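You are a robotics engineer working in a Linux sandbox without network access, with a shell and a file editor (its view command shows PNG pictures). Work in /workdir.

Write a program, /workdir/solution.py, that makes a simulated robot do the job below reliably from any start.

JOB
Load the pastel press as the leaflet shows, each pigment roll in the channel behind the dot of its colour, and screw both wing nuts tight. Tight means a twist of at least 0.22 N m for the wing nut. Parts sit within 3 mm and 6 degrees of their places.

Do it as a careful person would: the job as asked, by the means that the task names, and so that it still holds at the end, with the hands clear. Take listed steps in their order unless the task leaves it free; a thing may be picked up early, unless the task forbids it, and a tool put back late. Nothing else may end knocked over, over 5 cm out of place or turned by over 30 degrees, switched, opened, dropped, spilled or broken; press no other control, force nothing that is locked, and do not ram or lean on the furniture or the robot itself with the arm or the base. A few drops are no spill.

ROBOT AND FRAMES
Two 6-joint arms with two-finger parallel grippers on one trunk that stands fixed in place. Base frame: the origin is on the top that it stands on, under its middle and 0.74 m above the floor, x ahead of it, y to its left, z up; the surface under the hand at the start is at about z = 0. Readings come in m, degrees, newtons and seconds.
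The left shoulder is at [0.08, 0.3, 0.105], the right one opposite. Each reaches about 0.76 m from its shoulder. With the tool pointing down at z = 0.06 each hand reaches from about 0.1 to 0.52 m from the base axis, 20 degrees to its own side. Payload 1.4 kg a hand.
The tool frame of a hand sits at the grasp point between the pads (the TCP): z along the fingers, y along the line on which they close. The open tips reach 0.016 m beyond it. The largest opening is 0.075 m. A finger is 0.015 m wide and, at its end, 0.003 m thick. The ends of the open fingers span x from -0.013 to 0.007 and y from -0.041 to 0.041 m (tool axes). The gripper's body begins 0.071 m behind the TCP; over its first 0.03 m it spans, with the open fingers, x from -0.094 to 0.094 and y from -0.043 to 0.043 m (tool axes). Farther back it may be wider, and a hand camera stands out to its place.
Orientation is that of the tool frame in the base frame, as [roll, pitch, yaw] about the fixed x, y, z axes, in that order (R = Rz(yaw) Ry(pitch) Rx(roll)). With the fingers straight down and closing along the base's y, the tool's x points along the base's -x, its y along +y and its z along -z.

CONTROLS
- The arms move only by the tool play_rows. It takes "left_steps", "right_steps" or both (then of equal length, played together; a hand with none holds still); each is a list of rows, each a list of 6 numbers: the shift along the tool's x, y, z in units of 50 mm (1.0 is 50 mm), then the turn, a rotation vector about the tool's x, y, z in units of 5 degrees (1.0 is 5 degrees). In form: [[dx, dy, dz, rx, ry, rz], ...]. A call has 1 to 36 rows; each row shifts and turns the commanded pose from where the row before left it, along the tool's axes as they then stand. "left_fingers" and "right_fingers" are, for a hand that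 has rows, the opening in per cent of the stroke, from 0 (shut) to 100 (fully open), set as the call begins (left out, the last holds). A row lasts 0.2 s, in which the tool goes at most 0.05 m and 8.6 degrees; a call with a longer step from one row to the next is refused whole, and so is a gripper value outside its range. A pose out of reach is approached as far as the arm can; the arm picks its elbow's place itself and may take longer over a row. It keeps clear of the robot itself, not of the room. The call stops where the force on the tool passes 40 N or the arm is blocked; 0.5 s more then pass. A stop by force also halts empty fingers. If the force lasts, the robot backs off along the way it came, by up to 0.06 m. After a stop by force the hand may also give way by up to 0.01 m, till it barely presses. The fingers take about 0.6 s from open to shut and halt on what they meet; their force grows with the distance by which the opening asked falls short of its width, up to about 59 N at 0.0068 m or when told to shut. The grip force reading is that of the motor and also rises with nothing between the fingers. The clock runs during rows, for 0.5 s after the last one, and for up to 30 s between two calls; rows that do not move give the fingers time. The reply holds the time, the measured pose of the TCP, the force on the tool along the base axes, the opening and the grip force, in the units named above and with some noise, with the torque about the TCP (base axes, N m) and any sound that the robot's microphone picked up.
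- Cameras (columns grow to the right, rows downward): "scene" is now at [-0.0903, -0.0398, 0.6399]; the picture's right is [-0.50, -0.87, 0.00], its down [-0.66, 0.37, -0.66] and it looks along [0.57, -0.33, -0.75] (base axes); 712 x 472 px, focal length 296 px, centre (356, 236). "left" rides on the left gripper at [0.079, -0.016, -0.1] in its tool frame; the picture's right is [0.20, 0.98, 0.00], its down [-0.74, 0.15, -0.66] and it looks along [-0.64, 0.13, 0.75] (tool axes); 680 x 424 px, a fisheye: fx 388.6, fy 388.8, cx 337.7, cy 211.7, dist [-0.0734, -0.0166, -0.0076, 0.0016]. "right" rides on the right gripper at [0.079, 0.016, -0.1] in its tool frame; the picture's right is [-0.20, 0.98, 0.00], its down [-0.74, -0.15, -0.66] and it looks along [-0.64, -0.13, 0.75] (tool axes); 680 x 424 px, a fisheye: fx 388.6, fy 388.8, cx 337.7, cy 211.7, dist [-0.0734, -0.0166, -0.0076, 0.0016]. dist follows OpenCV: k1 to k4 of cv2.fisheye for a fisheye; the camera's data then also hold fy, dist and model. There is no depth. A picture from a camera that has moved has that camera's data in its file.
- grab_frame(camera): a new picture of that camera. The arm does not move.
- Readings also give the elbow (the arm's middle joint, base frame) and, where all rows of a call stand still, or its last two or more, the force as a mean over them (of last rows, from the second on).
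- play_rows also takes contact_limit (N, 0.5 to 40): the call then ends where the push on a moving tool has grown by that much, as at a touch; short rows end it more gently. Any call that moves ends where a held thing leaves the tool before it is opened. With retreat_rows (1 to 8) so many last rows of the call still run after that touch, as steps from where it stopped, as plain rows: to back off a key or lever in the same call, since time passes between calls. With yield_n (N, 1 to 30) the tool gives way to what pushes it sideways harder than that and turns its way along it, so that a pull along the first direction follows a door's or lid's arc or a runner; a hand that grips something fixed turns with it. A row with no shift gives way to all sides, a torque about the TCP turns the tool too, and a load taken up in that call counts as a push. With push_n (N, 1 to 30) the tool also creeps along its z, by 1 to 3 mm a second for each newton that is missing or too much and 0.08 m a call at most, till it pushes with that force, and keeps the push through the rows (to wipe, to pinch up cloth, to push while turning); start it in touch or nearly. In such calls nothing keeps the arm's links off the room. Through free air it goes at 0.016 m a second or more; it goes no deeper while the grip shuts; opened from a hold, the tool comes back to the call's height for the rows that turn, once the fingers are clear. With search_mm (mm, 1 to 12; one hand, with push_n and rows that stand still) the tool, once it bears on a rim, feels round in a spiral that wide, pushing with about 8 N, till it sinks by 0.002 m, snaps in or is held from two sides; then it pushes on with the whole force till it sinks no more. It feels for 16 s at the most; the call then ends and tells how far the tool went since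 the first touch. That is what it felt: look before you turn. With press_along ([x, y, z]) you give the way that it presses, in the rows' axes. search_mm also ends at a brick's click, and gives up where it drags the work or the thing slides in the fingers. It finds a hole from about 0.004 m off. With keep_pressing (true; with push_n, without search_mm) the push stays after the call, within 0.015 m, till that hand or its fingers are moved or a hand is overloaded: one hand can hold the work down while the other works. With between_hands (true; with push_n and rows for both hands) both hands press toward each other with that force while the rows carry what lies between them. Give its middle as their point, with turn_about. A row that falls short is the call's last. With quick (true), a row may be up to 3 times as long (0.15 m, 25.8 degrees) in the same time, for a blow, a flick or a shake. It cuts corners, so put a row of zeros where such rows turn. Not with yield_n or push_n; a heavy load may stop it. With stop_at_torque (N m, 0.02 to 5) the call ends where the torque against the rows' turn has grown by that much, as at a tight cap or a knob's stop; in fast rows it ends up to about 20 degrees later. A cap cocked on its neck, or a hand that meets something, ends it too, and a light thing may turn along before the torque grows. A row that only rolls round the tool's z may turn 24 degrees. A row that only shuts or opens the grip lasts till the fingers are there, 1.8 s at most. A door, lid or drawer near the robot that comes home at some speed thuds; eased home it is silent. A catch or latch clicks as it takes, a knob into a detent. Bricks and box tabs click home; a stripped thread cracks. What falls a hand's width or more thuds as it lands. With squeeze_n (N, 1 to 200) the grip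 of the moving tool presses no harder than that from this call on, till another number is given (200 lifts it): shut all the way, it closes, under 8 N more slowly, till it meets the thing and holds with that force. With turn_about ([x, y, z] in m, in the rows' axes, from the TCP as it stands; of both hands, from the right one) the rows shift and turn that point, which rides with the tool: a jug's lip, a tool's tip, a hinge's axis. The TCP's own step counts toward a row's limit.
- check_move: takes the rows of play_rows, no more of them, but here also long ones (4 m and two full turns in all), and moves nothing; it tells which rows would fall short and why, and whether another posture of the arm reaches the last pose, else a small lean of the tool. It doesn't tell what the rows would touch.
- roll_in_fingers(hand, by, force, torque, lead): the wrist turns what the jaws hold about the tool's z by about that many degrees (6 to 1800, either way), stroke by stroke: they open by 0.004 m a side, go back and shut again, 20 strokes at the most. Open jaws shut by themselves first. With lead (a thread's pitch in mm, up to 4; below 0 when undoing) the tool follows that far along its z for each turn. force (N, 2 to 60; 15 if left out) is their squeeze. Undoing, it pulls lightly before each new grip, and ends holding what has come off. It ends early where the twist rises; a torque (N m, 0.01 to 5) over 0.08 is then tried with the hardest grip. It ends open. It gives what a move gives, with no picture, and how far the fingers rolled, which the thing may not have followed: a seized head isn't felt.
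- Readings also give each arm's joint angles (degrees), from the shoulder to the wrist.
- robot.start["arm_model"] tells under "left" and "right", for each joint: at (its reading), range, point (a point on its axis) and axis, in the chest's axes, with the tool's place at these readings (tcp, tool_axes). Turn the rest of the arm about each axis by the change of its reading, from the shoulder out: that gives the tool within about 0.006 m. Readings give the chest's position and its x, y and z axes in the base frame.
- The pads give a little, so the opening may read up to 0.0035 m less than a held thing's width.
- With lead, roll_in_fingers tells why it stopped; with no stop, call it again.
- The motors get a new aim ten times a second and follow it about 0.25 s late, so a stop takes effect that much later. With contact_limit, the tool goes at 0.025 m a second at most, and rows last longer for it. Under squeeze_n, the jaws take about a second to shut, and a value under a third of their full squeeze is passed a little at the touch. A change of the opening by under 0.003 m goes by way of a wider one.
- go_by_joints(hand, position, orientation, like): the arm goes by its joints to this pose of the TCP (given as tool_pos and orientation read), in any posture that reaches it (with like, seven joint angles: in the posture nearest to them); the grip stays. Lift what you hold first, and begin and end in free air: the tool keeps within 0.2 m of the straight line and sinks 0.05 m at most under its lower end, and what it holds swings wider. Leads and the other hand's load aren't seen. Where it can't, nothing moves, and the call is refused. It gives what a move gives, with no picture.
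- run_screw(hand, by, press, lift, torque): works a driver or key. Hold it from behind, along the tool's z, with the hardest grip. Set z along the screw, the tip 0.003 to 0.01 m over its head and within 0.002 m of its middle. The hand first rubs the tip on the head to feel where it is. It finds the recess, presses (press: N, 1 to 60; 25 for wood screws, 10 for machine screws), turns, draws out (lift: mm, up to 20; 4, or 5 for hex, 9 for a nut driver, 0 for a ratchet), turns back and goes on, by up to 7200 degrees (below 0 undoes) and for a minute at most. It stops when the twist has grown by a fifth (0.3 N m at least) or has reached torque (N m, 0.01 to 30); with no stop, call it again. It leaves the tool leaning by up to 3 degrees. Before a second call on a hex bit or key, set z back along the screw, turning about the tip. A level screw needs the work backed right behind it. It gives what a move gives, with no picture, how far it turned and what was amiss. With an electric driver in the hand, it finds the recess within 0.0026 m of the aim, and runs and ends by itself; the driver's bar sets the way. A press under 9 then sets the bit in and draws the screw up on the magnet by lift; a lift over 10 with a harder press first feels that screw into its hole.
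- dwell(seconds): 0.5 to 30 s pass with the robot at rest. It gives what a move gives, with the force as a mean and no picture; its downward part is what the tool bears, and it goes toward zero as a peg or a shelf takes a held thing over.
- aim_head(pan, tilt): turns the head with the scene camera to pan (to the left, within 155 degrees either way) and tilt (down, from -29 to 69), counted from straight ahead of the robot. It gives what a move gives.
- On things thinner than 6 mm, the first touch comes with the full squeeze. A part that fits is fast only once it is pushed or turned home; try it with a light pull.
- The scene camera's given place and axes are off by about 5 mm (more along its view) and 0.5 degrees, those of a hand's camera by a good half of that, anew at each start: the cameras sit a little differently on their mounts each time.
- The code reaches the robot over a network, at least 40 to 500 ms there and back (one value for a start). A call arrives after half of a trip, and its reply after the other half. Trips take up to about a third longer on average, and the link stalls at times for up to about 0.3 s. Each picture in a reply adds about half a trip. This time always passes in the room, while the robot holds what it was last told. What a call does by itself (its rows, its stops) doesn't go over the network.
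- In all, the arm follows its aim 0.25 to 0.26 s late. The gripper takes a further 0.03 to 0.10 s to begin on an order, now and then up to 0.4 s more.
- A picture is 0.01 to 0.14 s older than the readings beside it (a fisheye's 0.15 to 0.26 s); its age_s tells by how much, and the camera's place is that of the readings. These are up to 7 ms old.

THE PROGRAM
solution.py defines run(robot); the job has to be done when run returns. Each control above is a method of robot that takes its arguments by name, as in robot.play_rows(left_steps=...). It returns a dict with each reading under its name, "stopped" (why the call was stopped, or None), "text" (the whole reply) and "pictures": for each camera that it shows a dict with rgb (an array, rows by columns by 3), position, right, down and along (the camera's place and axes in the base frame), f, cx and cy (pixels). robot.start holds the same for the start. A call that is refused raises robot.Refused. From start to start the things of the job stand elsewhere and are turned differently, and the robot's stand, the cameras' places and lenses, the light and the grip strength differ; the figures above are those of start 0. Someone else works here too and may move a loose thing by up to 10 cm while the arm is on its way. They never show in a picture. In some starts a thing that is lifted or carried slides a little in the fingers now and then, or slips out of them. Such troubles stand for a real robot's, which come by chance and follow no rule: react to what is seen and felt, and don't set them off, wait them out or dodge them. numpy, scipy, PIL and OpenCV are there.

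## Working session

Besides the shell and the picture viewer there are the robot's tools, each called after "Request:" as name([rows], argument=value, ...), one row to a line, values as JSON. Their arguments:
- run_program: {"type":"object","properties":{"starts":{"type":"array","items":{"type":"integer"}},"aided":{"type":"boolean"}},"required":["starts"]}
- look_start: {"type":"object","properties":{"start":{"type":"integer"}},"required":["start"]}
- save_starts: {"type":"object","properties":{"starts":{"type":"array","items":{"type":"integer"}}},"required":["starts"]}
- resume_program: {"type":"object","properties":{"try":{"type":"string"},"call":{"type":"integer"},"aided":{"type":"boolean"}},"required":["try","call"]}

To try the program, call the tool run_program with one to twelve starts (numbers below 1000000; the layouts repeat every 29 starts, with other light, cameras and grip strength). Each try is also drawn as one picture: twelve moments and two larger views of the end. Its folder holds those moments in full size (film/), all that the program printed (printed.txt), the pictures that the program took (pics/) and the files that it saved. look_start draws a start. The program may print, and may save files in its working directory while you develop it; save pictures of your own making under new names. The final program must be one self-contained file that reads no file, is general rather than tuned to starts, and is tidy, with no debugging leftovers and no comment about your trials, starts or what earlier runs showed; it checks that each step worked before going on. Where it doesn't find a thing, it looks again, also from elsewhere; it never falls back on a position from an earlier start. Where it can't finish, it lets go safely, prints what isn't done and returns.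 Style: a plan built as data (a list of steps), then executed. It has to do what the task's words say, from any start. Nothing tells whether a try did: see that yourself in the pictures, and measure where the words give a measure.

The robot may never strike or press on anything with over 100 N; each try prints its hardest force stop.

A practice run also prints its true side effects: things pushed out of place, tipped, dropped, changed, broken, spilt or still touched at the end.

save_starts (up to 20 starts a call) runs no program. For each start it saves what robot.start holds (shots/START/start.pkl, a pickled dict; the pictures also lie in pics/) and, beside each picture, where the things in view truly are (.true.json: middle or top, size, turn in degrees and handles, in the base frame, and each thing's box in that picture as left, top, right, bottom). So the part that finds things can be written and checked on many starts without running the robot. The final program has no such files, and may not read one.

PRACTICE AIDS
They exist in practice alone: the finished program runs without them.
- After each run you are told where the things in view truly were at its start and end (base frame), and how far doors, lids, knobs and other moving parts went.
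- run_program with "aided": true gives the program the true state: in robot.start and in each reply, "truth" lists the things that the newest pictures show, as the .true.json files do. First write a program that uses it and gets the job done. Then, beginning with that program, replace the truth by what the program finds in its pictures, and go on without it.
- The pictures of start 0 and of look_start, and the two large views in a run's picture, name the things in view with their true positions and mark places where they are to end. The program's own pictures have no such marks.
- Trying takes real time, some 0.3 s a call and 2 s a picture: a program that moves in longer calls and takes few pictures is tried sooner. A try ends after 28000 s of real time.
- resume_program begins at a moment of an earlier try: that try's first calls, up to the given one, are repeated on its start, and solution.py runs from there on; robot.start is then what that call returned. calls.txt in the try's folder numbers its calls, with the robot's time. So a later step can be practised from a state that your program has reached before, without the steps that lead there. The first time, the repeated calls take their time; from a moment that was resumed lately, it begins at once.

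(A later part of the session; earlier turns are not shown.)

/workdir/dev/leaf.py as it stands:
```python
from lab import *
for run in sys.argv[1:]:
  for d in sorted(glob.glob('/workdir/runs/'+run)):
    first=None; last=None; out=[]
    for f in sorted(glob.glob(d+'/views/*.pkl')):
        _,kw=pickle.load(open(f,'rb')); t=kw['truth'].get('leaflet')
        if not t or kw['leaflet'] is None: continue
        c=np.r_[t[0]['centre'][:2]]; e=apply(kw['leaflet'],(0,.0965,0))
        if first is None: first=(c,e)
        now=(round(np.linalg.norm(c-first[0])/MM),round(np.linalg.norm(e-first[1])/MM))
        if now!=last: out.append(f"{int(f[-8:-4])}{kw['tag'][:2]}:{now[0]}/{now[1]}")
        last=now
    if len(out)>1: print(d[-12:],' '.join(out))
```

Request:
run_program(starts=[290,295,305,296,307,308,310,311,313,316,317,298], aided=true)

```text
start 290: the program ran to its end; ended at 1608 s after 559 calls; force stops 0; side effects: none; picture: runs/052_start290/film.png
truly, at the start (base frame, m): lower mould middle [0.793, -0.362, 0.016], turned -52.0 degrees; steel-backed upper mould middle [0.612, -0.497, 0.02], turned -109.0 degrees; blue pigment roll middle [0.313, -0.168, 0.026], turned 135.0 degrees; yellow pigment roll middle [0.274, -0.129, 0.026], turned 135.0 degrees; red pigment roll middle [0.351, -0.207, 0.026], turned 135.0 degrees; wing nut middle [0.422, -0.115, 0.023], turned 135.0 degrees; wing nut middle [0.343, -0.046, 0.023], turned 70.0 degrees; press work board middle [0.521, -0.327, 0.011], turned 135.0 degrees; press bed middle [0.525, -0.323, 0.042], turned 135.0 degrees; leaflet middle [0.266, -0.52, 0.133], turned 143.0 degrees
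truly, at the end (base frame, m): lower mould middle [0.521, -0.327, 0.033], turned -46.0 degrees; steel-backed upper mould middle [0.522, -0.327, 0.052], turned 134.0 degrees; wing nut middle [0.569, -0.375, 0.074], turned 151.0 degrees; wing nut middle [0.473, -0.278, 0.074], turned 5.0 degrees; press bed middle [0.525, -0.323, 0.042], turned 134.0 degrees; press work board middle [0.521, -0.327, 0.011], turned 135.0 degrees; leaflet middle [0.266, -0.522, 0.133], turned 143.0 degrees
done, cpu 68

start 295: the program ran to its end; ended at 1190 s after 449 calls; force stops 0; side effects: none; picture: runs/052_start295/film.png
truly, at the start (base frame, m): lower mould middle [0.771, -0.375, 0.019], turned -57.0 degrees; steel-backed upper mould middle [0.598, -0.501, 0.02], turned 25.0 degrees; blue pigment roll middle [0.242, -0.098, 0.026], turned 135.0 degrees; yellow pigment roll middle [0.203, -0.059, 0.026], turned 135.0 degrees; red pigment roll middle [0.281, -0.136, 0.026], turned 135.0 degrees; wing nut middle [0.337, -0.045, 0.023], turned 153.0 degrees; wing nut middle [0.274, 0.011, 0.023], turned -84.0 degrees; press bed middle [0.455, -0.252, 0.042], turned 135.0 degrees; press work board middle [0.45, -0.257, 0.011], turned 135.0 degrees; leaflet middle [0.275, -0.504, 0.133], turned 128.0 degrees
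truly, at the end (base frame, m): lower mould middle [0.45, -0.256, 0.033], turned -46.0 degrees; steel-backed upper mould middle [0.451, -0.256, 0.052], turned -46.0 degrees; wing nut middle [0.403, -0.208, 0.074], turned -156.0 degrees; wing nut middle [0.498, -0.305, 0.074], turned -177.0 degrees; press bed middle [0.455, -0.252, 0.042], turned 134.0 degrees; press work board middle [0.45, -0.256, 0.011], turned 135.0 degrees; leaflet middle [0.247, -0.533, 0.133], turned 137.0 degrees
done, cpu 56

start 305: the program ran to its end; ended at 1387 s after 492 calls; force stops 0; side effects: none; picture: runs/052_start305/film.png
truly, at the start (base frame, m): lower mould middle [0.761, -0.409, 0.019], turned 74.0 degrees; steel-backed upper mould middle [0.61, -0.61, 0.02], turned -132.0 degrees; blue pigment roll middle [0.313, -0.168, 0.026], turned 135.0 degrees; yellow pigment roll middle [0.274, -0.129, 0.026], turned 135.0 degrees; red pigment roll middle [0.347, -0.171, 0.026], turned -138.0 degrees; wing nut middle [0.426, -0.094, 0.023], turned -26.0 degrees; wing nut middle [0.362, -0.055, 0.023], turned 135.0 degrees; press work board middle [0.521, -0.327, 0.011], turned 135.0 degrees; press bed middle [0.525, -0.323, 0.042], turned 135.0 degrees; leaflet middle [0.277, -0.504, 0.133], turned 131.0 degrees
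truly, at the end (base frame, m): lower mould middle [0.522, -0.327, 0.033], turned -46.0 degrees; steel-backed upper mould middle [0.522, -0.327, 0.052], turned 135.0 degrees; wing nut middle [0.569, -0.375, 0.074], turned -30.0 degrees; wing nut middle [0.474, -0.278, 0.074], turned 164.0 degrees; press bed middle [0.525, -0.323, 0.042], turned 134.0 degrees; press work board middle [0.521, -0.327, 0.011], turned 135.0 degrees; leaflet middle [0.251, -0.538, 0.133], turned 141.0 degrees
done, cpu 65

start 296: the program ran to its end; ended at 1264 s after 410 calls; force stops 0; side effects: none; picture: runs/052_start296/film.png
truly, at the start (base frame, m): lower mould middle [0.767, -0.455, 0.019], turned -83.0 degrees; steel-backed upper mould middle [0.552, -0.519, 0.02], turned 159.0 degrees; blue pigment roll middle [0.242, -0.168, 0.026], turned 135.0 degrees; yellow pigment roll middle [0.203, -0.129, 0.026], turned 135.0 degrees; red pigment roll middle [0.281, -0.207, 0.026], turned 135.0 degrees; wing nut middle [0.351, -0.115, 0.023], turned 135.0 degrees; wing nut middle [0.29, -0.035, 0.023], turned -29.0 degrees; press bed middle [0.455, -0.323, 0.042], turned 135.0 degrees; press work board middle [0.45, -0.327, 0.011], turned 135.0 degrees; leaflet middle [0.242, -0.561, 0.133], turned 138.0 degrees
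truly, at the end (base frame, m): lower mould middle [0.45, -0.326, 0.033], turned -46.0 degrees; steel-backed upper mould middle [0.45, -0.326, 0.052], turned 134.0 degrees; wing nut middle [0.403, -0.278, 0.074], turned 163.0 degrees; wing nut middle [0.498, -0.375, 0.074], turned -8.0 degrees; press bed middle [0.455, -0.323, 0.042], turned 134.0 degrees; press work board middle [0.45, -0.327, 0.011], turned 135.0 degrees; leaflet middle [0.242, -0.561, 0.133], turned 138.0 degrees
done, cpu 57

start 307: the program ran to its end; ended at 1168 s after 380 calls; force stops 0; side effects: none; picture: runs/052_start307/film.png
truly, at the start (base frame, m): lower mould middle [0.568, -0.166, 0.019], turned -179.0 degrees; steel-backed upper mould middle [0.762, -0.379, 0.02], turned 161.0 degrees; blue pigment roll middle [0.242, -0.098, 0.026], turned 135.0 degrees; yellow pigment roll middle [0.203, -0.059, 0.026], turned 135.0 degrees; red pigment roll middle [0.281, -0.136, 0.026], turned 135.0 degrees; wing nut middle [0.351, -0.045, 0.023], turned 135.0 degrees; wing nut middle [0.279, 0.006, 0.023], turned -109.0 degrees; press bed middle [0.455, -0.252, 0.042], turned 135.0 degrees; press work board middle [0.45, -0.257, 0.011], turned 135.0 degrees; leaflet middle [0.287, -0.489, 0.133], turned 138.0 degrees
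truly, at the end (base frame, m): lower mould middle [0.45, -0.256, 0.033], turned 134.0 degrees; steel-backed upper mould middle [0.45, -0.256, 0.052], turned 134.0 degrees; wing nut middle [0.498, -0.305, 0.074], turned 152.0 degrees; wing nut middle [0.403, -0.208, 0.074], turned 179.0 degrees; press bed middle [0.454, -0.252, 0.042], turned 134.0 degrees; press work board middle [0.45, -0.256, 0.011], turned 135.0 degrees; leaflet middle [0.271, -0.512, 0.133], turned 145.0 degrees
done, cpu 51

start 308: the program ran to its end; ended at 1283 s after 456 calls; force stops 0; side effects: none; picture: runs/052_start308/film.png
truly, at the start (base frame, m): lower mould middle [0.784, -0.394, 0.019], turned -176.0 degrees; steel-backed upper mould middle [0.648, -0.559, 0.02], turned -136.0 degrees; blue pigment roll middle [0.313, -0.168, 0.026], turned 135.0 degrees; yellow pigment roll middle [0.274, -0.129, 0.026], turned 135.0 degrees; red pigment roll middle [0.351, -0.207, 0.026], turned 135.0 degrees; wing nut middle [0.422, -0.115, 0.023], turned 135.0 degrees; wing nut middle [0.362, -0.055, 0.023], turned 135.0 degrees; press work board middle [0.521, -0.327, 0.011], turned 135.0 degrees; press bed middle [0.525, -0.323, 0.042], turned 135.0 degrees; leaflet middle [0.307, -0.552, 0.133], turned 144.0 degrees
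truly, at the end (base frame, m): lower mould middle [0.521, -0.327, 0.033], turned 134.0 degrees; steel-backed upper mould middle [0.521, -0.326, 0.052], turned 134.0 degrees; wing nut middle [0.569, -0.375, 0.074], turned 144.0 degrees; wing nut middle [0.473, -0.278, 0.074], turned 167.0 degrees; press bed middle [0.525, -0.323, 0.042], turned 134.0 degrees; press work board middle [0.521, -0.327, 0.011], turned 135.0 degrees; leaflet middle [0.307, -0.552, 0.133], turned 144.0 degrees
done, cpu 59

start 310: the program ran to its end; ended at 1227 s after 441 calls; force stops 0; side effects: none; picture: runs/052_start310/film.png
truly, at the start (base frame, m): lower mould middle [0.776, -0.491, 0.019], turned -72.0 degrees; steel-backed upper mould middle [0.544, -0.465, 0.02], turned 44.0 degrees; blue pigment roll middle [0.242, -0.168, 0.026], turned 135.0 degrees; yellow pigment roll middle [0.203, -0.129, 0.026], turned 135.0 degrees; red pigment roll middle [0.281, -0.207, 0.026], turned 135.0 degrees; wing nut middle [0.351, -0.115, 0.023], turned 135.0 degrees; wing nut middle [0.291, -0.055, 0.023], turned 135.0 degrees; press bed middle [0.455, -0.323, 0.042], turned 135.0 degrees; press work board middle [0.45, -0.327, 0.011], turned 135.0 degrees; leaflet middle [0.219, -0.551, 0.133], turned 118.0 degrees
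truly, at the end (base frame, m): lower mould middle [0.451, -0.327, 0.033], turned -46.0 degrees; steel-backed upper mould middle [0.45, -0.327, 0.052], turned -45.0 degrees; wing nut middle [0.498, -0.375, 0.074], turned 166.0 degrees; wing nut middle [0.403, -0.278, 0.074], turned 14.0 degrees; press bed middle [0.454, -0.323, 0.042], turned 134.0 degrees; press work board middle [0.45, -0.327, 0.011], turned 135.0 degrees; leaflet middle [0.196, -0.568, 0.133], turned 125.0 degrees
done, cpu 56

start 311: the program ran to its end; ended at 1157 s after 401 calls; force stops 0; side effects: none; picture: runs/052_start311/film.png
truly, at the start (base frame, m): lower mould middle [0.734, -0.383, 0.019], turned -60.0 degrees; steel-backed upper mould middle [0.6, -0.205, 0.02], turned -65.0 degrees; blue pigment roll middle [0.242, -0.098, 0.026], turned 135.0 degrees; yellow pigment roll middle [0.203, -0.059, 0.026], turned 135.0 degrees; red pigment roll middle [0.281, -0.136, 0.026], turned 135.0 degrees; wing nut middle [0.351, -0.045, 0.023], turned 135.0 degrees; wing nut middle [0.291, 0.016, 0.023], turned 135.0 degrees; press bed middle [0.455, -0.252, 0.042], turned 135.0 degrees; press work board middle [0.45, -0.257, 0.011], turned 135.0 degrees; leaflet middle [0.262, -0.521, 0.133], turned 146.0 degrees
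truly, at the end (base frame, m): lower mould middle [0.45, -0.257, 0.033], turned -46.0 degrees; steel-backed upper mould middle [0.45, -0.256, 0.052], turned -45.0 degrees; wing nut middle [0.403, -0.208, 0.074], turned -154.0 degrees; wing nut middle [0.498, -0.305, 0.074], turned 0.0 degrees; press bed middle [0.454, -0.252, 0.042], turned 134.0 degrees; press work board middle [0.45, -0.257, 0.011], turned 135.0 degrees; leaflet middle [0.262, -0.521, 0.133], turned 146.0 degrees
done, cpu 54

start 313: the program ran to its end; ended at 1292 s after 394 calls; force stops 0; side effects: none; picture: runs/052_start313/film.png
truly, at the start (base frame, m): lower mould middle [0.749, -0.313, 0.017], turned -11.0 degrees; steel-backed upper mould middle [0.53, -0.434, 0.02], turned 13.0 degrees; blue pigment roll middle [0.242, -0.098, 0.026], turned 135.0 degrees; yellow pigment roll middle [0.203, -0.059, 0.026], turned 135.0 degrees; red pigment roll middle [0.281, -0.136, 0.026], turned 135.0 degrees; wing nut middle [0.351, -0.045, 0.023], turned 135.0 degrees; wing nut middle [0.267, 0.013, 0.023], turned 67.0 degrees; press bed middle [0.455, -0.252, 0.042], turned 135.0 degrees; press work board middle [0.45, -0.257, 0.011], turned 135.0 degrees; leaflet middle [0.305, -0.544, 0.133], turned 140.0 degrees
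truly, at the end (base frame, m): lower mould middle [0.45, -0.257, 0.033], turned -46.0 degrees; steel-backed upper mould middle [0.451, -0.256, 0.052], turned -46.0 degrees; wing nut middle [0.498, -0.305, 0.074], turned 153.0 degrees; wing nut middle [0.403, -0.208, 0.074], turned -10.0 degrees; press bed middle [0.455, -0.252, 0.042], turned 134.0 degrees; press work board middle [0.45, -0.256, 0.011], turned 135.0 degrees; leaflet middle [0.305, -0.544, 0.133], turned 140.0 degrees
done, cpu 52

start 316: the program ran to its end; ended at 1296 s after 404 calls; force stops 0; side effects: none; picture: runs/052_start316/film.png
truly, at the start (base frame, m): lower mould middle [0.755, -0.467, 0.019], turned -96.0 degrees; steel-backed upper mould middle [0.618, -0.598, 0.02], turned 106.0 degrees; blue pigment roll middle [0.242, -0.168, 0.026], turned 135.0 degrees; yellow pigment roll middle [0.203, -0.129, 0.026], turned 135.0 degrees; red pigment roll middle [0.281, -0.207, 0.026], turned 135.0 degrees; wing nut middle [0.351, -0.115, 0.023], turned 135.0 degrees; wing nut middle [0.291, -0.055, 0.023], turned 135.0 degrees; press bed middle [0.455, -0.323, 0.042], turned 135.0 degrees; press work board middle [0.45, -0.327, 0.011], turned 135.0 degrees; leaflet middle [0.208, -0.539, 0.133], turned 133.0 degrees
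truly, at the end (base frame, m): lower mould middle [0.451, -0.327, 0.033], turned -46.0 degrees; steel-backed upper mould middle [0.45, -0.326, 0.052], turned 134.0 degrees; wing nut middle [0.498, -0.375, 0.074], turned 157.0 degrees; wing nut middle [0.403, -0.278, 0.074], turned -12.0 degrees; press bed middle [0.454, -0.323, 0.042], turned 134.0 degrees; press work board middle [0.45, -0.327, 0.011], turned 135.0 degrees; leaflet middle [0.202, -0.546, 0.133], turned 134.0 degrees
done, cpu 56

start 317: the program ran to its end; ended at 1358 s after 421 calls; force stops 0; side effects: none; picture: runs/052_start317/film.png
truly, at the start (base frame, m): lower mould middle [0.648, -0.537, 0.019], turned -170.0 degrees; steel-backed upper mould middle [0.641, -0.257, 0.02], turned -44.0 degrees; blue pigment roll middle [0.313, -0.168, 0.026], turned 135.0 degrees; yellow pigment roll middle [0.274, -0.129, 0.026], turned 135.0 degrees; red pigment roll middle [0.351, -0.207, 0.026], turned 135.0 degrees; wing nut middle [0.422, -0.115, 0.023], turned 135.0 degrees; wing nut middle [0.362, -0.055, 0.023], turned 135.0 degrees; press work board middle [0.521, -0.327, 0.011], turned 135.0 degrees; press bed middle [0.525, -0.323, 0.042], turned 135.0 degrees; leaflet middle [0.285, -0.546, 0.133], turned 136.0 degrees
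truly, at the end (base frame, m): lower mould middle [0.521, -0.327, 0.033], turned 134.0 degrees; steel-backed upper mould middle [0.521, -0.327, 0.052], turned -46.0 degrees; wing nut middle [0.569, -0.376, 0.074], turned 173.0 degrees; wing nut middle [0.473, -0.279, 0.074], turned -168.0 degrees; press bed middle [0.525, -0.323, 0.042], turned 134.0 degrees; press work board middle [0.521, -0.327, 0.011], turned 135.0 degrees; leaflet middle [0.279, -0.555, 0.133], turned 139.0 degrees
done, cpu 53

start 298: the program ran to its end; ended at 1389 s after 446 calls; force stops 0; side effects: none; picture: runs/052_start298/film.png
truly, at the start (base frame, m): lower mould middle [0.582, -0.196, 0.019], turned 139.0 degrees; steel-backed upper mould middle [0.598, -0.443, 0.02], turned -45.0 degrees; blue pigment roll middle [0.242, -0.098, 0.026], turned 135.0 degrees; yellow pigment roll middle [0.203, -0.059, 0.026], turned 135.0 degrees; red pigment roll middle [0.281, -0.136, 0.026], turned 135.0 degrees; wing nut middle [0.351, -0.045, 0.023], turned 135.0 degrees; wing nut middle [0.291, 0.016, 0.023], turned 135.0 degrees; press bed middle [0.455, -0.252, 0.042], turned 135.0 degrees; press work board middle [0.45, -0.257, 0.011], turned 135.0 degrees; leaflet middle [0.317, -0.535, 0.133], turned 139.0 degrees
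truly, at the end (base frame, m): lower mould middle [0.451, -0.256, 0.033], turned 134.0 degrees; steel-backed upper mould middle [0.45, -0.256, 0.052], turned -46.0 degrees; wing nut middle [0.403, -0.208, 0.074], turned -132.0 degrees; wing nut middle [0.498, -0.305, 0.074], turned 33.0 degrees; press bed middle [0.455, -0.252, 0.042], turned 134.0 degrees; press work board middle [0.45, -0.257, 0.011], turned 135.0 degrees; leaflet middle [0.283, -0.594, 0.133], turned 147.0 degrees
set the lower mould on the studs: stopped in row 26 (right hand): the held thing left the tool
set the lower mould on the studs: the lower mould is not where it was seen
set the lower mould on the studs: there is no clear way for the arm
set the lower mould on the studs: the lower mould is not where it was seen
set the lower mould on the studs: stopped in row 8 (right hand): the held thing left the tool
done, cpu 85
```

```bash
cd /workdir; (cd dev; python leaf.py '052_start298' '052_start305' '052_start295'); grep -v -E " fix |survey|over studs|gripped" runs/052_start298/log.txt | awk '/STEP 5/,/STEP 6/' | sed 's/options=\[[^]]*\]//' | cut -c1-170 | head -70
```

```text
052_start298 8le:0/0 10ca:0/1 46pu:10/12 49pu:15/17 52pu:22/24 55pu:28/30 58pu:34/36 61pu:39/41 72tr:46/41 77tr:68/41
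052_start305 8le:0/0 10ca:0/3 30pu:6/7 33pu:12/15 36pu:18/18 39pu:24/24 42pu:30/30 45pu:35/35 86pu:41/41 192tr:43/41
052_start295 8le:0/0 10ca:0/1 30pu:5/3 33pu:11/8 36pu:16/13 39pu:23/20 42pu:28/25 45pu:35/31 48pu:40/37
STEP 5 set the lower mould on the studs cpu 10
26 track lower mould share 0.76 n 308 by=[ 1.3  0.2  0.9  0.3  0.1 -0.5] true=[ 0.7 -0.2 -0.4]
28 track lower mould share 0.79 n 215 by=[ 0.3 -0.1 -0.6  0.2  0.1 -0. ] true=[0.6 0.1 0.2]
30 track lower mould share 0.78 n 238 by=[ 0.1  0.1  0.   0.1  0.1 -0. ] true=[0.4 0.1 0.1]
33 at lower mould miss=[0.2 0.3 0.5 0.2 0.1 0.4]
36 held lower mould share 0.66 n 267 by=[-0.3  0.1  0.4  0.2 -0.   0.1] true=[ 0.4  0.9 -1.2]
   STOP 37 stopped in row 26 (right hand): the held thing left the tool; the commanded pose is now the measured one
37 TROUBLE why=set the lower mould on the studs: stopped in row 26 (right hand): the held thing left the tool @ fit_mould>set_on_studs>go>run>_play>_take
40 track lower mould share 0.49 n 302 by=[-1.1 -2.8  7.5  2.8  1.5  0.3] true=[2.9 2.4 2.5]
40 found lower mould share 0.56 n 87 true=[ 27.7 208.5  13.4]
42 track lower mould share 0.64 n 77 by=[-2.7  3.6 -0.1  7.4 -0.2 -0.1] true=[ 27.3 212.2  13.4]
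42 push 
46 pushed share 0.89 n 27 gap=-0.015 play=0.024 miss=[-0.  -1.9 -0.6 -0.2  0.4 -0. ]
49 pushed share 0.87 n 28 gap=-0.013 play=0.019 miss=[-0.8 -2.  -1.5 -0.6  0.6  0.1]
52 pushed share 0.95 n 25 gap=-0.01 play=0.012 miss=[ 0.2 -2.  -1.  -0.6  0.7  0.1]
55 pushed share 0.99 n 23 gap=-0.008 play=0.007 miss=[-0.3 -0.7 -1.3 -0.6  0.4 -0.2]
58 pushed share 0.99 n 27 gap=-0.006 play=0.001 miss=[-0.2 -1.  -1.  -0.5  0.5 -0. ]
61 pushed share 0.99 n 32 gap=-0.006 play=0. miss=[-0.6 -2.  -0.8 -0.7  0.4 -0. ]
64 track lower mould share 0.09 n 190 by=[-4.6 -5.4  3.9 -0.8 -5.7 -1.6] true=[ 34.3 211.9   8.5]
64 TROUBLE why=set the lower mould on the studs: the lower mould is not where it was seen @ fit_mould>pick>close_in
67 track lower mould share 0.60 n 160 by=[  0.6 -28.1  -0.7  -0.7  -1.4   8.8] true=[ 45.  233.3   8.5]
67 pull plan seen=130. solved=0. kind=hole hook=[-68.   0.  18.] axes=[ 0. 35.  0.] steps=19.
69 track lower mould share 0.50 n 72 by=[-1.  -6.7  0.3  0.2 -1.1  0. ] true=[ 49.5 238.2   6.8]
69 pull plan seen=152. solved=1. kind=wall hook=[-20. -29.  18.] axes=[ 0. 45.  0.] steps=3.
69 TROUBLE why=set the lower mould on the studs: there is no clear way for the arm @ fit_mould>within_grasp>pull_closer>close_in>go>route
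72 track lower mould share 0.63 n 59 by=[18.7 -8.   0.1  0.   0.   0.7] true=[ 37.8 254.7   4.8]
72 pull plan seen=85. solved=1. kind=channel hook=[-34. -18.  18.] axes=[  0.  35. -20.] steps=19.
74 track lower mould share 0.72 n 47 by=[-0.  -4.4 -0.5  0.1 -0.   0. ] true=[ 40.  258.5   4.4]
74 TROUBLE why=set the lower mould on the studs: the lower mould is not where it was seen @ fit_mould>within_grasp>pull_closer>close_in
77 track lower mould share 0.00 n 60 by=[-0.  -1.3 -0.   0.  -0.   0.5] true=[ 38.4 255.8   4.5]
79 found lower mould share 0.92 n 247 true=[ 0.6  0.5 -1.2]
81 track lower mould share 0.89 n 279 by=[ 0.   0.1 -0.3  0.4 -0.1  0.1] true=[ 0.6  0.5 -0.9]
83 track lower mould share 0.87 n 234 by=[-0.3  0.6 -0.2  1.3 -0.3 -0.1] true=[ 0.5 -0.1 -0.9]
85 track lower mould share 0.84 n 254 by=[ 0.3 -0.1 -0.3 -0.3 -0.  -0.1] true=[ 0.3  0.1 -0.6]
88 at lower mould miss=[ 0.2  0.3 -0.5  0.1  0.4  0. ]
91 held lower mould share 0.85 n 256 by=[-0.2  0.1  0.3  0.1 -0.   0.2] true=[ 0.7  0.1 -0.3]
   STOP 92 stopped in row 8 (right hand): the held thing left the tool; the commanded pose is now the measured one
92 TROUBLE why=set the lower mould on the studs: stopped in row 8 (right hand): the held thing left the tool @ fit_mould>set_on_studs>go>run>_play>_take
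95 track lower mould share 0.41 n 301 by=[-13.5 -16.4  10.8   5.6  -0.2   2.2] true=[2.6 2.4 0.3]
97 found lower mould share 0.51 n 65 true=[ 81.6 229.7  14. ]
99 track lower mould share 0.06 n 90 by=[-2.   1.2  0.   0.  -0.  -0.3] true=[ 80.7 231.9  14. ]
103 found lower mould share 0.89 n 244 true=[ 0.9  0.5 -1.5]
105 track lower mould share 0.81 n 252 by=[-0.8 -0.6 -1.6 -1.2  0.5 -0.2] true=[-0.2  0.3 -0.1]
107 track lower mould share 0.88 n 221 by=[-0.8  0.1  0.7  0.   0.2  0.2] true=[ 0.4 -0.1 -0.8]
109 track lower mould share 0.84 n 264 by=[ 0.2 -0.1 -0.3 -0.3  0.1 -0.1] true=[ 0.2 -0.  -0.5]
114 at lower mould miss=[-0.6  0.3 -0.5  0.   0.4  0.1]
117 held lower mould share 0.85 n 266 by=[ 1.   0.1  0.5  0.4 -0.1 -0.2] true=[0.3 1.  0.3]
119 held lower mould share 0.79 n 264 by=[ 0.1 -0.1 -0.1 -0.  -0.  -0. ] true=[0.8 0.5 0.4]
121 held lower mould share 0.81 n 268 by=[-0.  0.  0. -0.  0.  0.] true=[ 0.3  0.7 -0. ]
125 held lower mould share 0.81 n 268 by=[ 0.  0. -0.  0. -0.  0.] true=[ 0.9  0.1 -0.1]
126 threading off=[[ -0.6  -0.3 -13.4] [ -0.6  -0.2 -13.6]] F=[ 3.1  0.  -0.6]
127 down off=[[0.4 0.5 0.1] [0.4 0.5 0.4]] F=[ 0.6 -0.5  0.9]
129 track lower mould share 0.85 n 208 by=[ 0.5 -0.6  0.5  0.1 -0.1 -0. ] true=[ 0.9  0.2 -0.5]
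129 seated off=[[-0.5  0.7  0.6] [-0.5  0.6  0.4]]
CHECKPOINT s6 129
STEP 6 lay the first roll cpu 49
```

```bash
cd /workdir; for d in runs/052_*; do echo -n "${d: -3}: "; grep -E "nut down|circled|STEP 12" $d/log.txt | awk '/STEP/{printf "| ";next}/circled/{printf "o";next}{printf "."}'; echo -n "   last twists: "; awk '/ stroke /{t=$NF} /STEP 1[2-5]/{printf "%s ",t}' $d/log.txt | sed 's/twist=//g'; echo -n "  maxT "; grep -o "twist=[0-9.]*" $d/log.txt | cut -d= -f2 | sort -g | tail -1; done; grep -h -E "SHORT|text" runs/052_*/log.txt | cut -c1-120 | sed 's/text [0-9]* //' | sort | uniq -c | sort -rn | head
```

```text
290: .oooo| .   last twists: 0.666 0.854 0.995 0.943   maxT 0.995
295: .| .   last twists: 0.829 0.943 0.879 0.86   maxT 0.943
296: .o| .   last twists: 0.93 0.808 0.88 0.873   maxT 0.93
298: .| .ooo   last twists: 0.618 0.65 0.706 0.714   maxT 0.714
305: .| .   last twists: 0.854 0.605 1.159 1.017   maxT 1.159
307: .| .   last twists: 0.711 0.736 1.988 0.846   maxT 1.988
308: .| .   last twists: 0.953 0.937 0.689 1.08   maxT 1.08
310: .o| .   last twists: 0.898 0.764 0.815 0.967   maxT 0.967
311: .| .   last twists: 0.899 0.939 0.793 0.722   maxT 0.939
313: .| .ooo   last twists: 0.782 0.773 1.719 0.869   maxT 1.719
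316: .| .   last twists: 0.753 0.709 0.848 0.87   maxT 0.87
317: .oooo| .   last twists: 0.614 0.935 0.843 0.604   maxT 0.935
```

```bash
cd /workdir; ls; wc -l src/*.py; cat src/37_parts.py
```

```text
ck
ck027
ck035
dev
pics
runs
shots
solution.py
src
start0
v
   142 src/00_head.py
    87 src/10_arm.py
   280 src/20_view.py
   134 src/30_shapes.py
   106 src/35_scene.py
   190 src/37_parts.py
    91 src/40_calibration.py
    63 src/45_room.py
   264 src/50_hand.py
   274 src/60_job.py
   139 src/65_parts.py
   340 src/70_moulds.py
    93 src/75_rolls.py
   255 src/80_nuts.py
    77 src/90_plan.py
  2535 total
# --------------------------------------------------------------------------------------- parts

def colour_masks(view, press):
    """Which pixels have the colour of which part, with the grey board taken as neutral."""
    red, green, blue = log_colours(view, 1.0)
    ratios = np.dstack([red - green, green - blue, blue])
    board = view.project(apply(press, grid(np.arange(-360, 361, 20), np.arange(-140, 141, 20), 10) * MM))
    board = board[view.shows(board)]
    grey = np.median(view.sample(board, ratios), 0) if len(board) > 30 else np.array([0, 0, 5.1])
    red, yellow, light = np.moveaxis(ratios - np.clip(grey, (-0.15, -0.15, 4.7), (0.15, 0.15, 5.3)), 2, 0)
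    white = (light > 0.2) & (yellow < 0.15) & (light > np.percentile(light[~view.hidden], 99.7) - 0.16)
    return {"red": red > 0.55, "blue": (yellow < -0.3) & (red < -0.2), "yellow": (yellow > 0.7) & (light + yellow > -0.9),
            "brass": (yellow > 0.36) & (red < 0.6 * yellow), "white": white, "ground": (light > -0.25) & ~white,
            "steel": (np.abs(red - 0.03) < 0.09) & (np.abs(yellow - 0.04) < 0.11) & (light < -0.18) & (light > -1.1)}


def patches(view, mask, room, radius, area):
    """Where a ball of that radius would rest to make one of a mask's patches that is about as large as `area`."""
    mask = cv2.morphologyEx((mask & ~view.hidden).astype(np.uint8), cv2.MORPH_CLOSE, np.ones((5, 5), np.uint8))
    _, _, stats, centres = cv2.connectedComponentsWithStats(mask)
    found = []
    for floor in (0, BOARD_TOP, 18 * MM, BED_TOP, BED_TOP + LOWER_HEIGHT, NUT_SEAT):
        points = view.on_plane(centres[1:], floor + radius)
        ranges = np.linalg.norm(points - view.pose[:3, 3], axis=1)
        sizes = stats[1:, cv2.CC_STAT_AREA] * (ranges / view.focal[0]) ** 2 / area
        found += [point for point in points[(ranges < 0.42) & (sizes > 0.3) & (sizes < 2.2)]
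                  if abs(room.gap(np.array([(*point, radius)]), ("sheet", "far end", "mast"))) < 5 * MM]
    return found


def tumbled(place):
    return tilt_of(place) > 14 * DEG


def unsunk(place, underside, eye, room):
    """A part that seems sunk into what it lies on is nearer along the line of sight than it looks."""
    nearer = (shift(*part * (eye - place[:3, 3])) @ place for part in np.arange(0, 0.15, 0.005))
    clear = (place for place in nearer if room.gap_to(("table", "board", "tray"), moved_balls(place, underside)) > 0)
    return next(clear, place)


def tips_down(lean, clearance):
    """A leaning tool astride the origin, with its fingertips `clearance` above it."""
    R = pointing(0, lean)
    return pose(R, (-(R @ (0, 0, 11 * MM))[0], 0, clearance - (FINGER[:3] * MM @ R[2]).min()))


class Jaws(NamedTuple):
    """How far the fingers open for a grip, what they read once they hold, and their squeeze in N."""
    opening: float
    width: float
    squeeze: float


class Part:
    """A loose part of the press: its look, its box in mm, and its place in the press's axes.

    A part that was not where it was expected counts as upset: it may lie in some odd way.
    """

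    STRAYED = None

    def __init__(self, name, shape, colour, low, high, mass):
        self.name, self.shape, self.colour, self.mass = name, shape, colour, mass
        self.low, self.high = np.array(low, float), np.array(high, float)
        self.middle = (self.low + self.high) / 2 * MM
        self.spot, self.fitted, self.upset = None, False, False

    def search(self, view, masks, room):
        """The fits of this part wherever the view shows something like it."""
        fits = [search_edges(view, self.shape, place, doubt, 600, 3) for place, doubt in self.guesses(view, masks, room)]
        fits = [fit_edges(view, self.shape, fit.place if tumbled(fit.place) else levelled(fit.place),
                          self.doubt(fit.place), fit.place, (3, 2, 2)) for fit in fits]
        return [fit for fit in fits if self.shows_in(fit) and self.coloured(view, masks, fit.place)]

    def doubt(self, place):
        """How far from that place the part is looked for."""
        return spread([5, 5, 5], [8, 8, 8]) if tumbled(place) else self.LYING

    def settled(self, place, eye, room):
        """A place seen from `eye`, put right by what the part must be lying on."""
        return place

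    def coloured(self, view, masks, place):
        """Whether the view has the part's colour at enough of the points that must have it."""
        pixels = view.project(apply(place, self.core))
        return view.sample(pixels, masks[self.colour].astype(np.float32))[view.shows(pixels)].sum() >= 4

    def shows_in(self, fit, hemmed_in=False):
        """Whether a fit is good enough; less is asked where fingers or a mould cover much of the part."""
        return fit.share > (0.3 if hemmed_in else self.LEAST_SHARE) and fit.count > self.LEAST_COUNT

    def balls(self):
        radius = (self.high - self.low).min() / 2
        corners = zip(self.low + radius, self.high - radius)
        centres = grid(*(np.linspace(a, b, 1 + int(np.ceil((b - a) / (2 * radius)))) for a, b in corners))
        return np.column_stack([centres, np.full(len(centres), radius)]) * MM


class Hook(NamedTuple):
    """A point at the top of a mould by which a fingertip can move it, and the side from which the tip comes."""

    kind: str
    point: tuple
    out: tuple = (0, 0, 1)


class Mould(Part):
    LYING, HELD = spread([8, 8, 4], [3, 2.5, 5]), spread([2.5, 1, 2.5], [2, 3, 1])
    STRAYED = spread([25, 18, 3], [2, 2.5, 14])
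    LEAST_SHARE, LEAST_COUNT = 0.5, 50
    JAWS = Jaws(OPEN, 57.8 * MM, 200)

    def __init__(self, name, shape, colour, height, seat, mass, channels_up):
        super().__init__(name, shape, colour, (-83, -29, 0), (83, 29, height / MM), mass)
        self.height, self.seat = height, seat
        self.hooks = []
        for end in (-1, 1):
            self.hooks += [Hook("hole", (end * STUD_X, 0, height)), Hook("wall", (end * 83 * MM, 0, height), (end, 0, 0))]
            for side in (-1, 1):
                self.hooks += [Hook("wall", (end * x * MM, side * 29 * MM, height), (0, side, 0)) for x in (20, 60)]
                self.hooks += [Hook("channel", (end * CHANNEL_PITCH, side * 18 * MM, height))] * channels_up
        self.core = grid((-58, -52, 52, 58), (-18, 0, 18), height / MM) * MM

    def guesses(self, view, masks, room):
        """Where the view shows an oblong of the mould's colour with board or table round it."""
        image = cv2.GaussianBlur(np.dstack([masks[self.colour], masks["ground"]]).astype(np.float32), (0, 0), 1.5)
        along, across, top = (-70, -52, -17, 17, 52, 70), (-14, 14), self.height / MM + 7
        inner, outer = (np.vstack([grid(along, (-29 - way, 29 + way), top), grid((-83 - way, 83 + way), across, top)])
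                        for way in (-9, 11))

        def merit(places):
            (a, a_shows), (b, b_shows) = (sample_at(view, image, points, places) for points in (inner, outer))
            return (a_shows * (a[..., 0] - 0.5 + b_shows * a[..., 0] * (b[..., 1] - b[..., 0]))).mean(1)
        middle = view.on_plane(view.centre - (0, 90), top * MM)[:2]
        places = best_places(merit, 3, (0.016, 0.016, 7.5 * DEG), (*middle - 0.3, 0), (*middle + 0.3, np.pi))
        good = merit(np.array([(*place[:2, 3], yaw_of(place)) for place in places])) > (0.1 if self.upset else 0.4)
        places = [raised(place, 7 * MM) for place, ok in zip(places, good) if ok]
        found = [(place, spread([6, 6, 4], [4, 3, 3])) for place in places]
        for place in places * self.upset:
            for nearer, pitch in grid((0.06, 0.16), (-18, 0, 18), 0)[:, :2]:
                propped = shift(*nearer * (view.pose - place)[:3, 3]) @ place @ pose(about_y(pitch * DEG))
                found.append((propped, spread([8, 8, 8], [12, 8, 6])))
        return found

    def settled(self, place, eye, room):
        underside = np.pad(grid(np.linspace(-75, 75, 9), (-21, 21), 4) * MM, ((0, 0), (0, 1)))
        return unsunk(place, underside, eye, room)


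class Roll(Part):
    LYING, HELD = spread([5, 5, 6], [6, 0.01, 10]), spread([2.5, 0.3, 2.5], [2, 0.01, 2])
    LEAST_SHARE, LEAST_COUNT = 0.55, 15
    JAWS = Jaws(58 * MM, 44.4 * MM, 10)

    def __init__(self, colour):
        super().__init__(colour + " roll", partial(roll_outline, colour), colour, (-8, -22.5, -8), (8, 22.5, 8), 0.015)
        self.core = grid(0, (-17, -8, 0, 8, 17), 0) * MM

    def guesses(self, view, masks, room):
        points = patches(view, masks[self.colour], room, ROLL_RADIUS, 2 * ROLL_RADIUS * ROLL_LENGTH)
        return [(flat_pose(*point[:2], yaw, point[2]), spread([4, 4, 6], [12 if self.upset else 4, 0.01, 15]))
                for point in points for yaw in np.arange(4) * np.pi / 4]

    def doubt(self, place):
        return self.LYING

    def settled(self, place, eye, room):
        """A roll that seems to hover is farther along the line of sight than it looks."""
        place = unsunk(place, np.array([(0, 0, 0, ROLL_RADIUS - 3 * MM)]), eye, room)
        ray, hover = place[:3, 3] - eye, room.gap(np.array([(*place[:3, 3], ROLL_RADIUS)]), (self.name,))
        return shift(*ray * 0.65 * hover / -ray[2]) @ place if -3 * MM < hover < 9 * MM else place


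class Nut(Part):
    LYING, HELD = spread([5, 5, 4], [1, 1, 10]), spread([1.5, 0.3, 1.5], [1, 2, 2])
    LEAST_SHARE, LEAST_COUNT = 0.65, 20
    JAWS, BY_WING_ENDS = Jaws(40 * MM, 16.5 * MM, 200), Jaws(56 * MM, 39.5 * MM, 15)

    def __init__(self, name):
        super().__init__(name, nut_outline, "brass", (-20.5, -9, 0), (20.5, 9, 25), 0.02)
        self.core = np.vstack([grid((-15, 15), 0, (14, 19)), grid((-7, 7), 0, 7)]) * MM

    def guesses(self, view, masks, room):
        standing = [(about_z(k * np.pi / 4), spread([4, 4, 3], [1, 1, 15])) for k in range(4)]
        fallen = [(about_z(k * np.pi / 5) @ about_x(100 * DEG), spread([3, 3, 3], [14, 14, 14])) for k in range(10)]
        return [(pose(R, point) @ shift(z=-10 * MM), doubt) for R, doubt in standing + fallen * self.upset
                for point in patches(view, masks[self.colour], room, 10 * MM, 500 * MM ** 2)]
```

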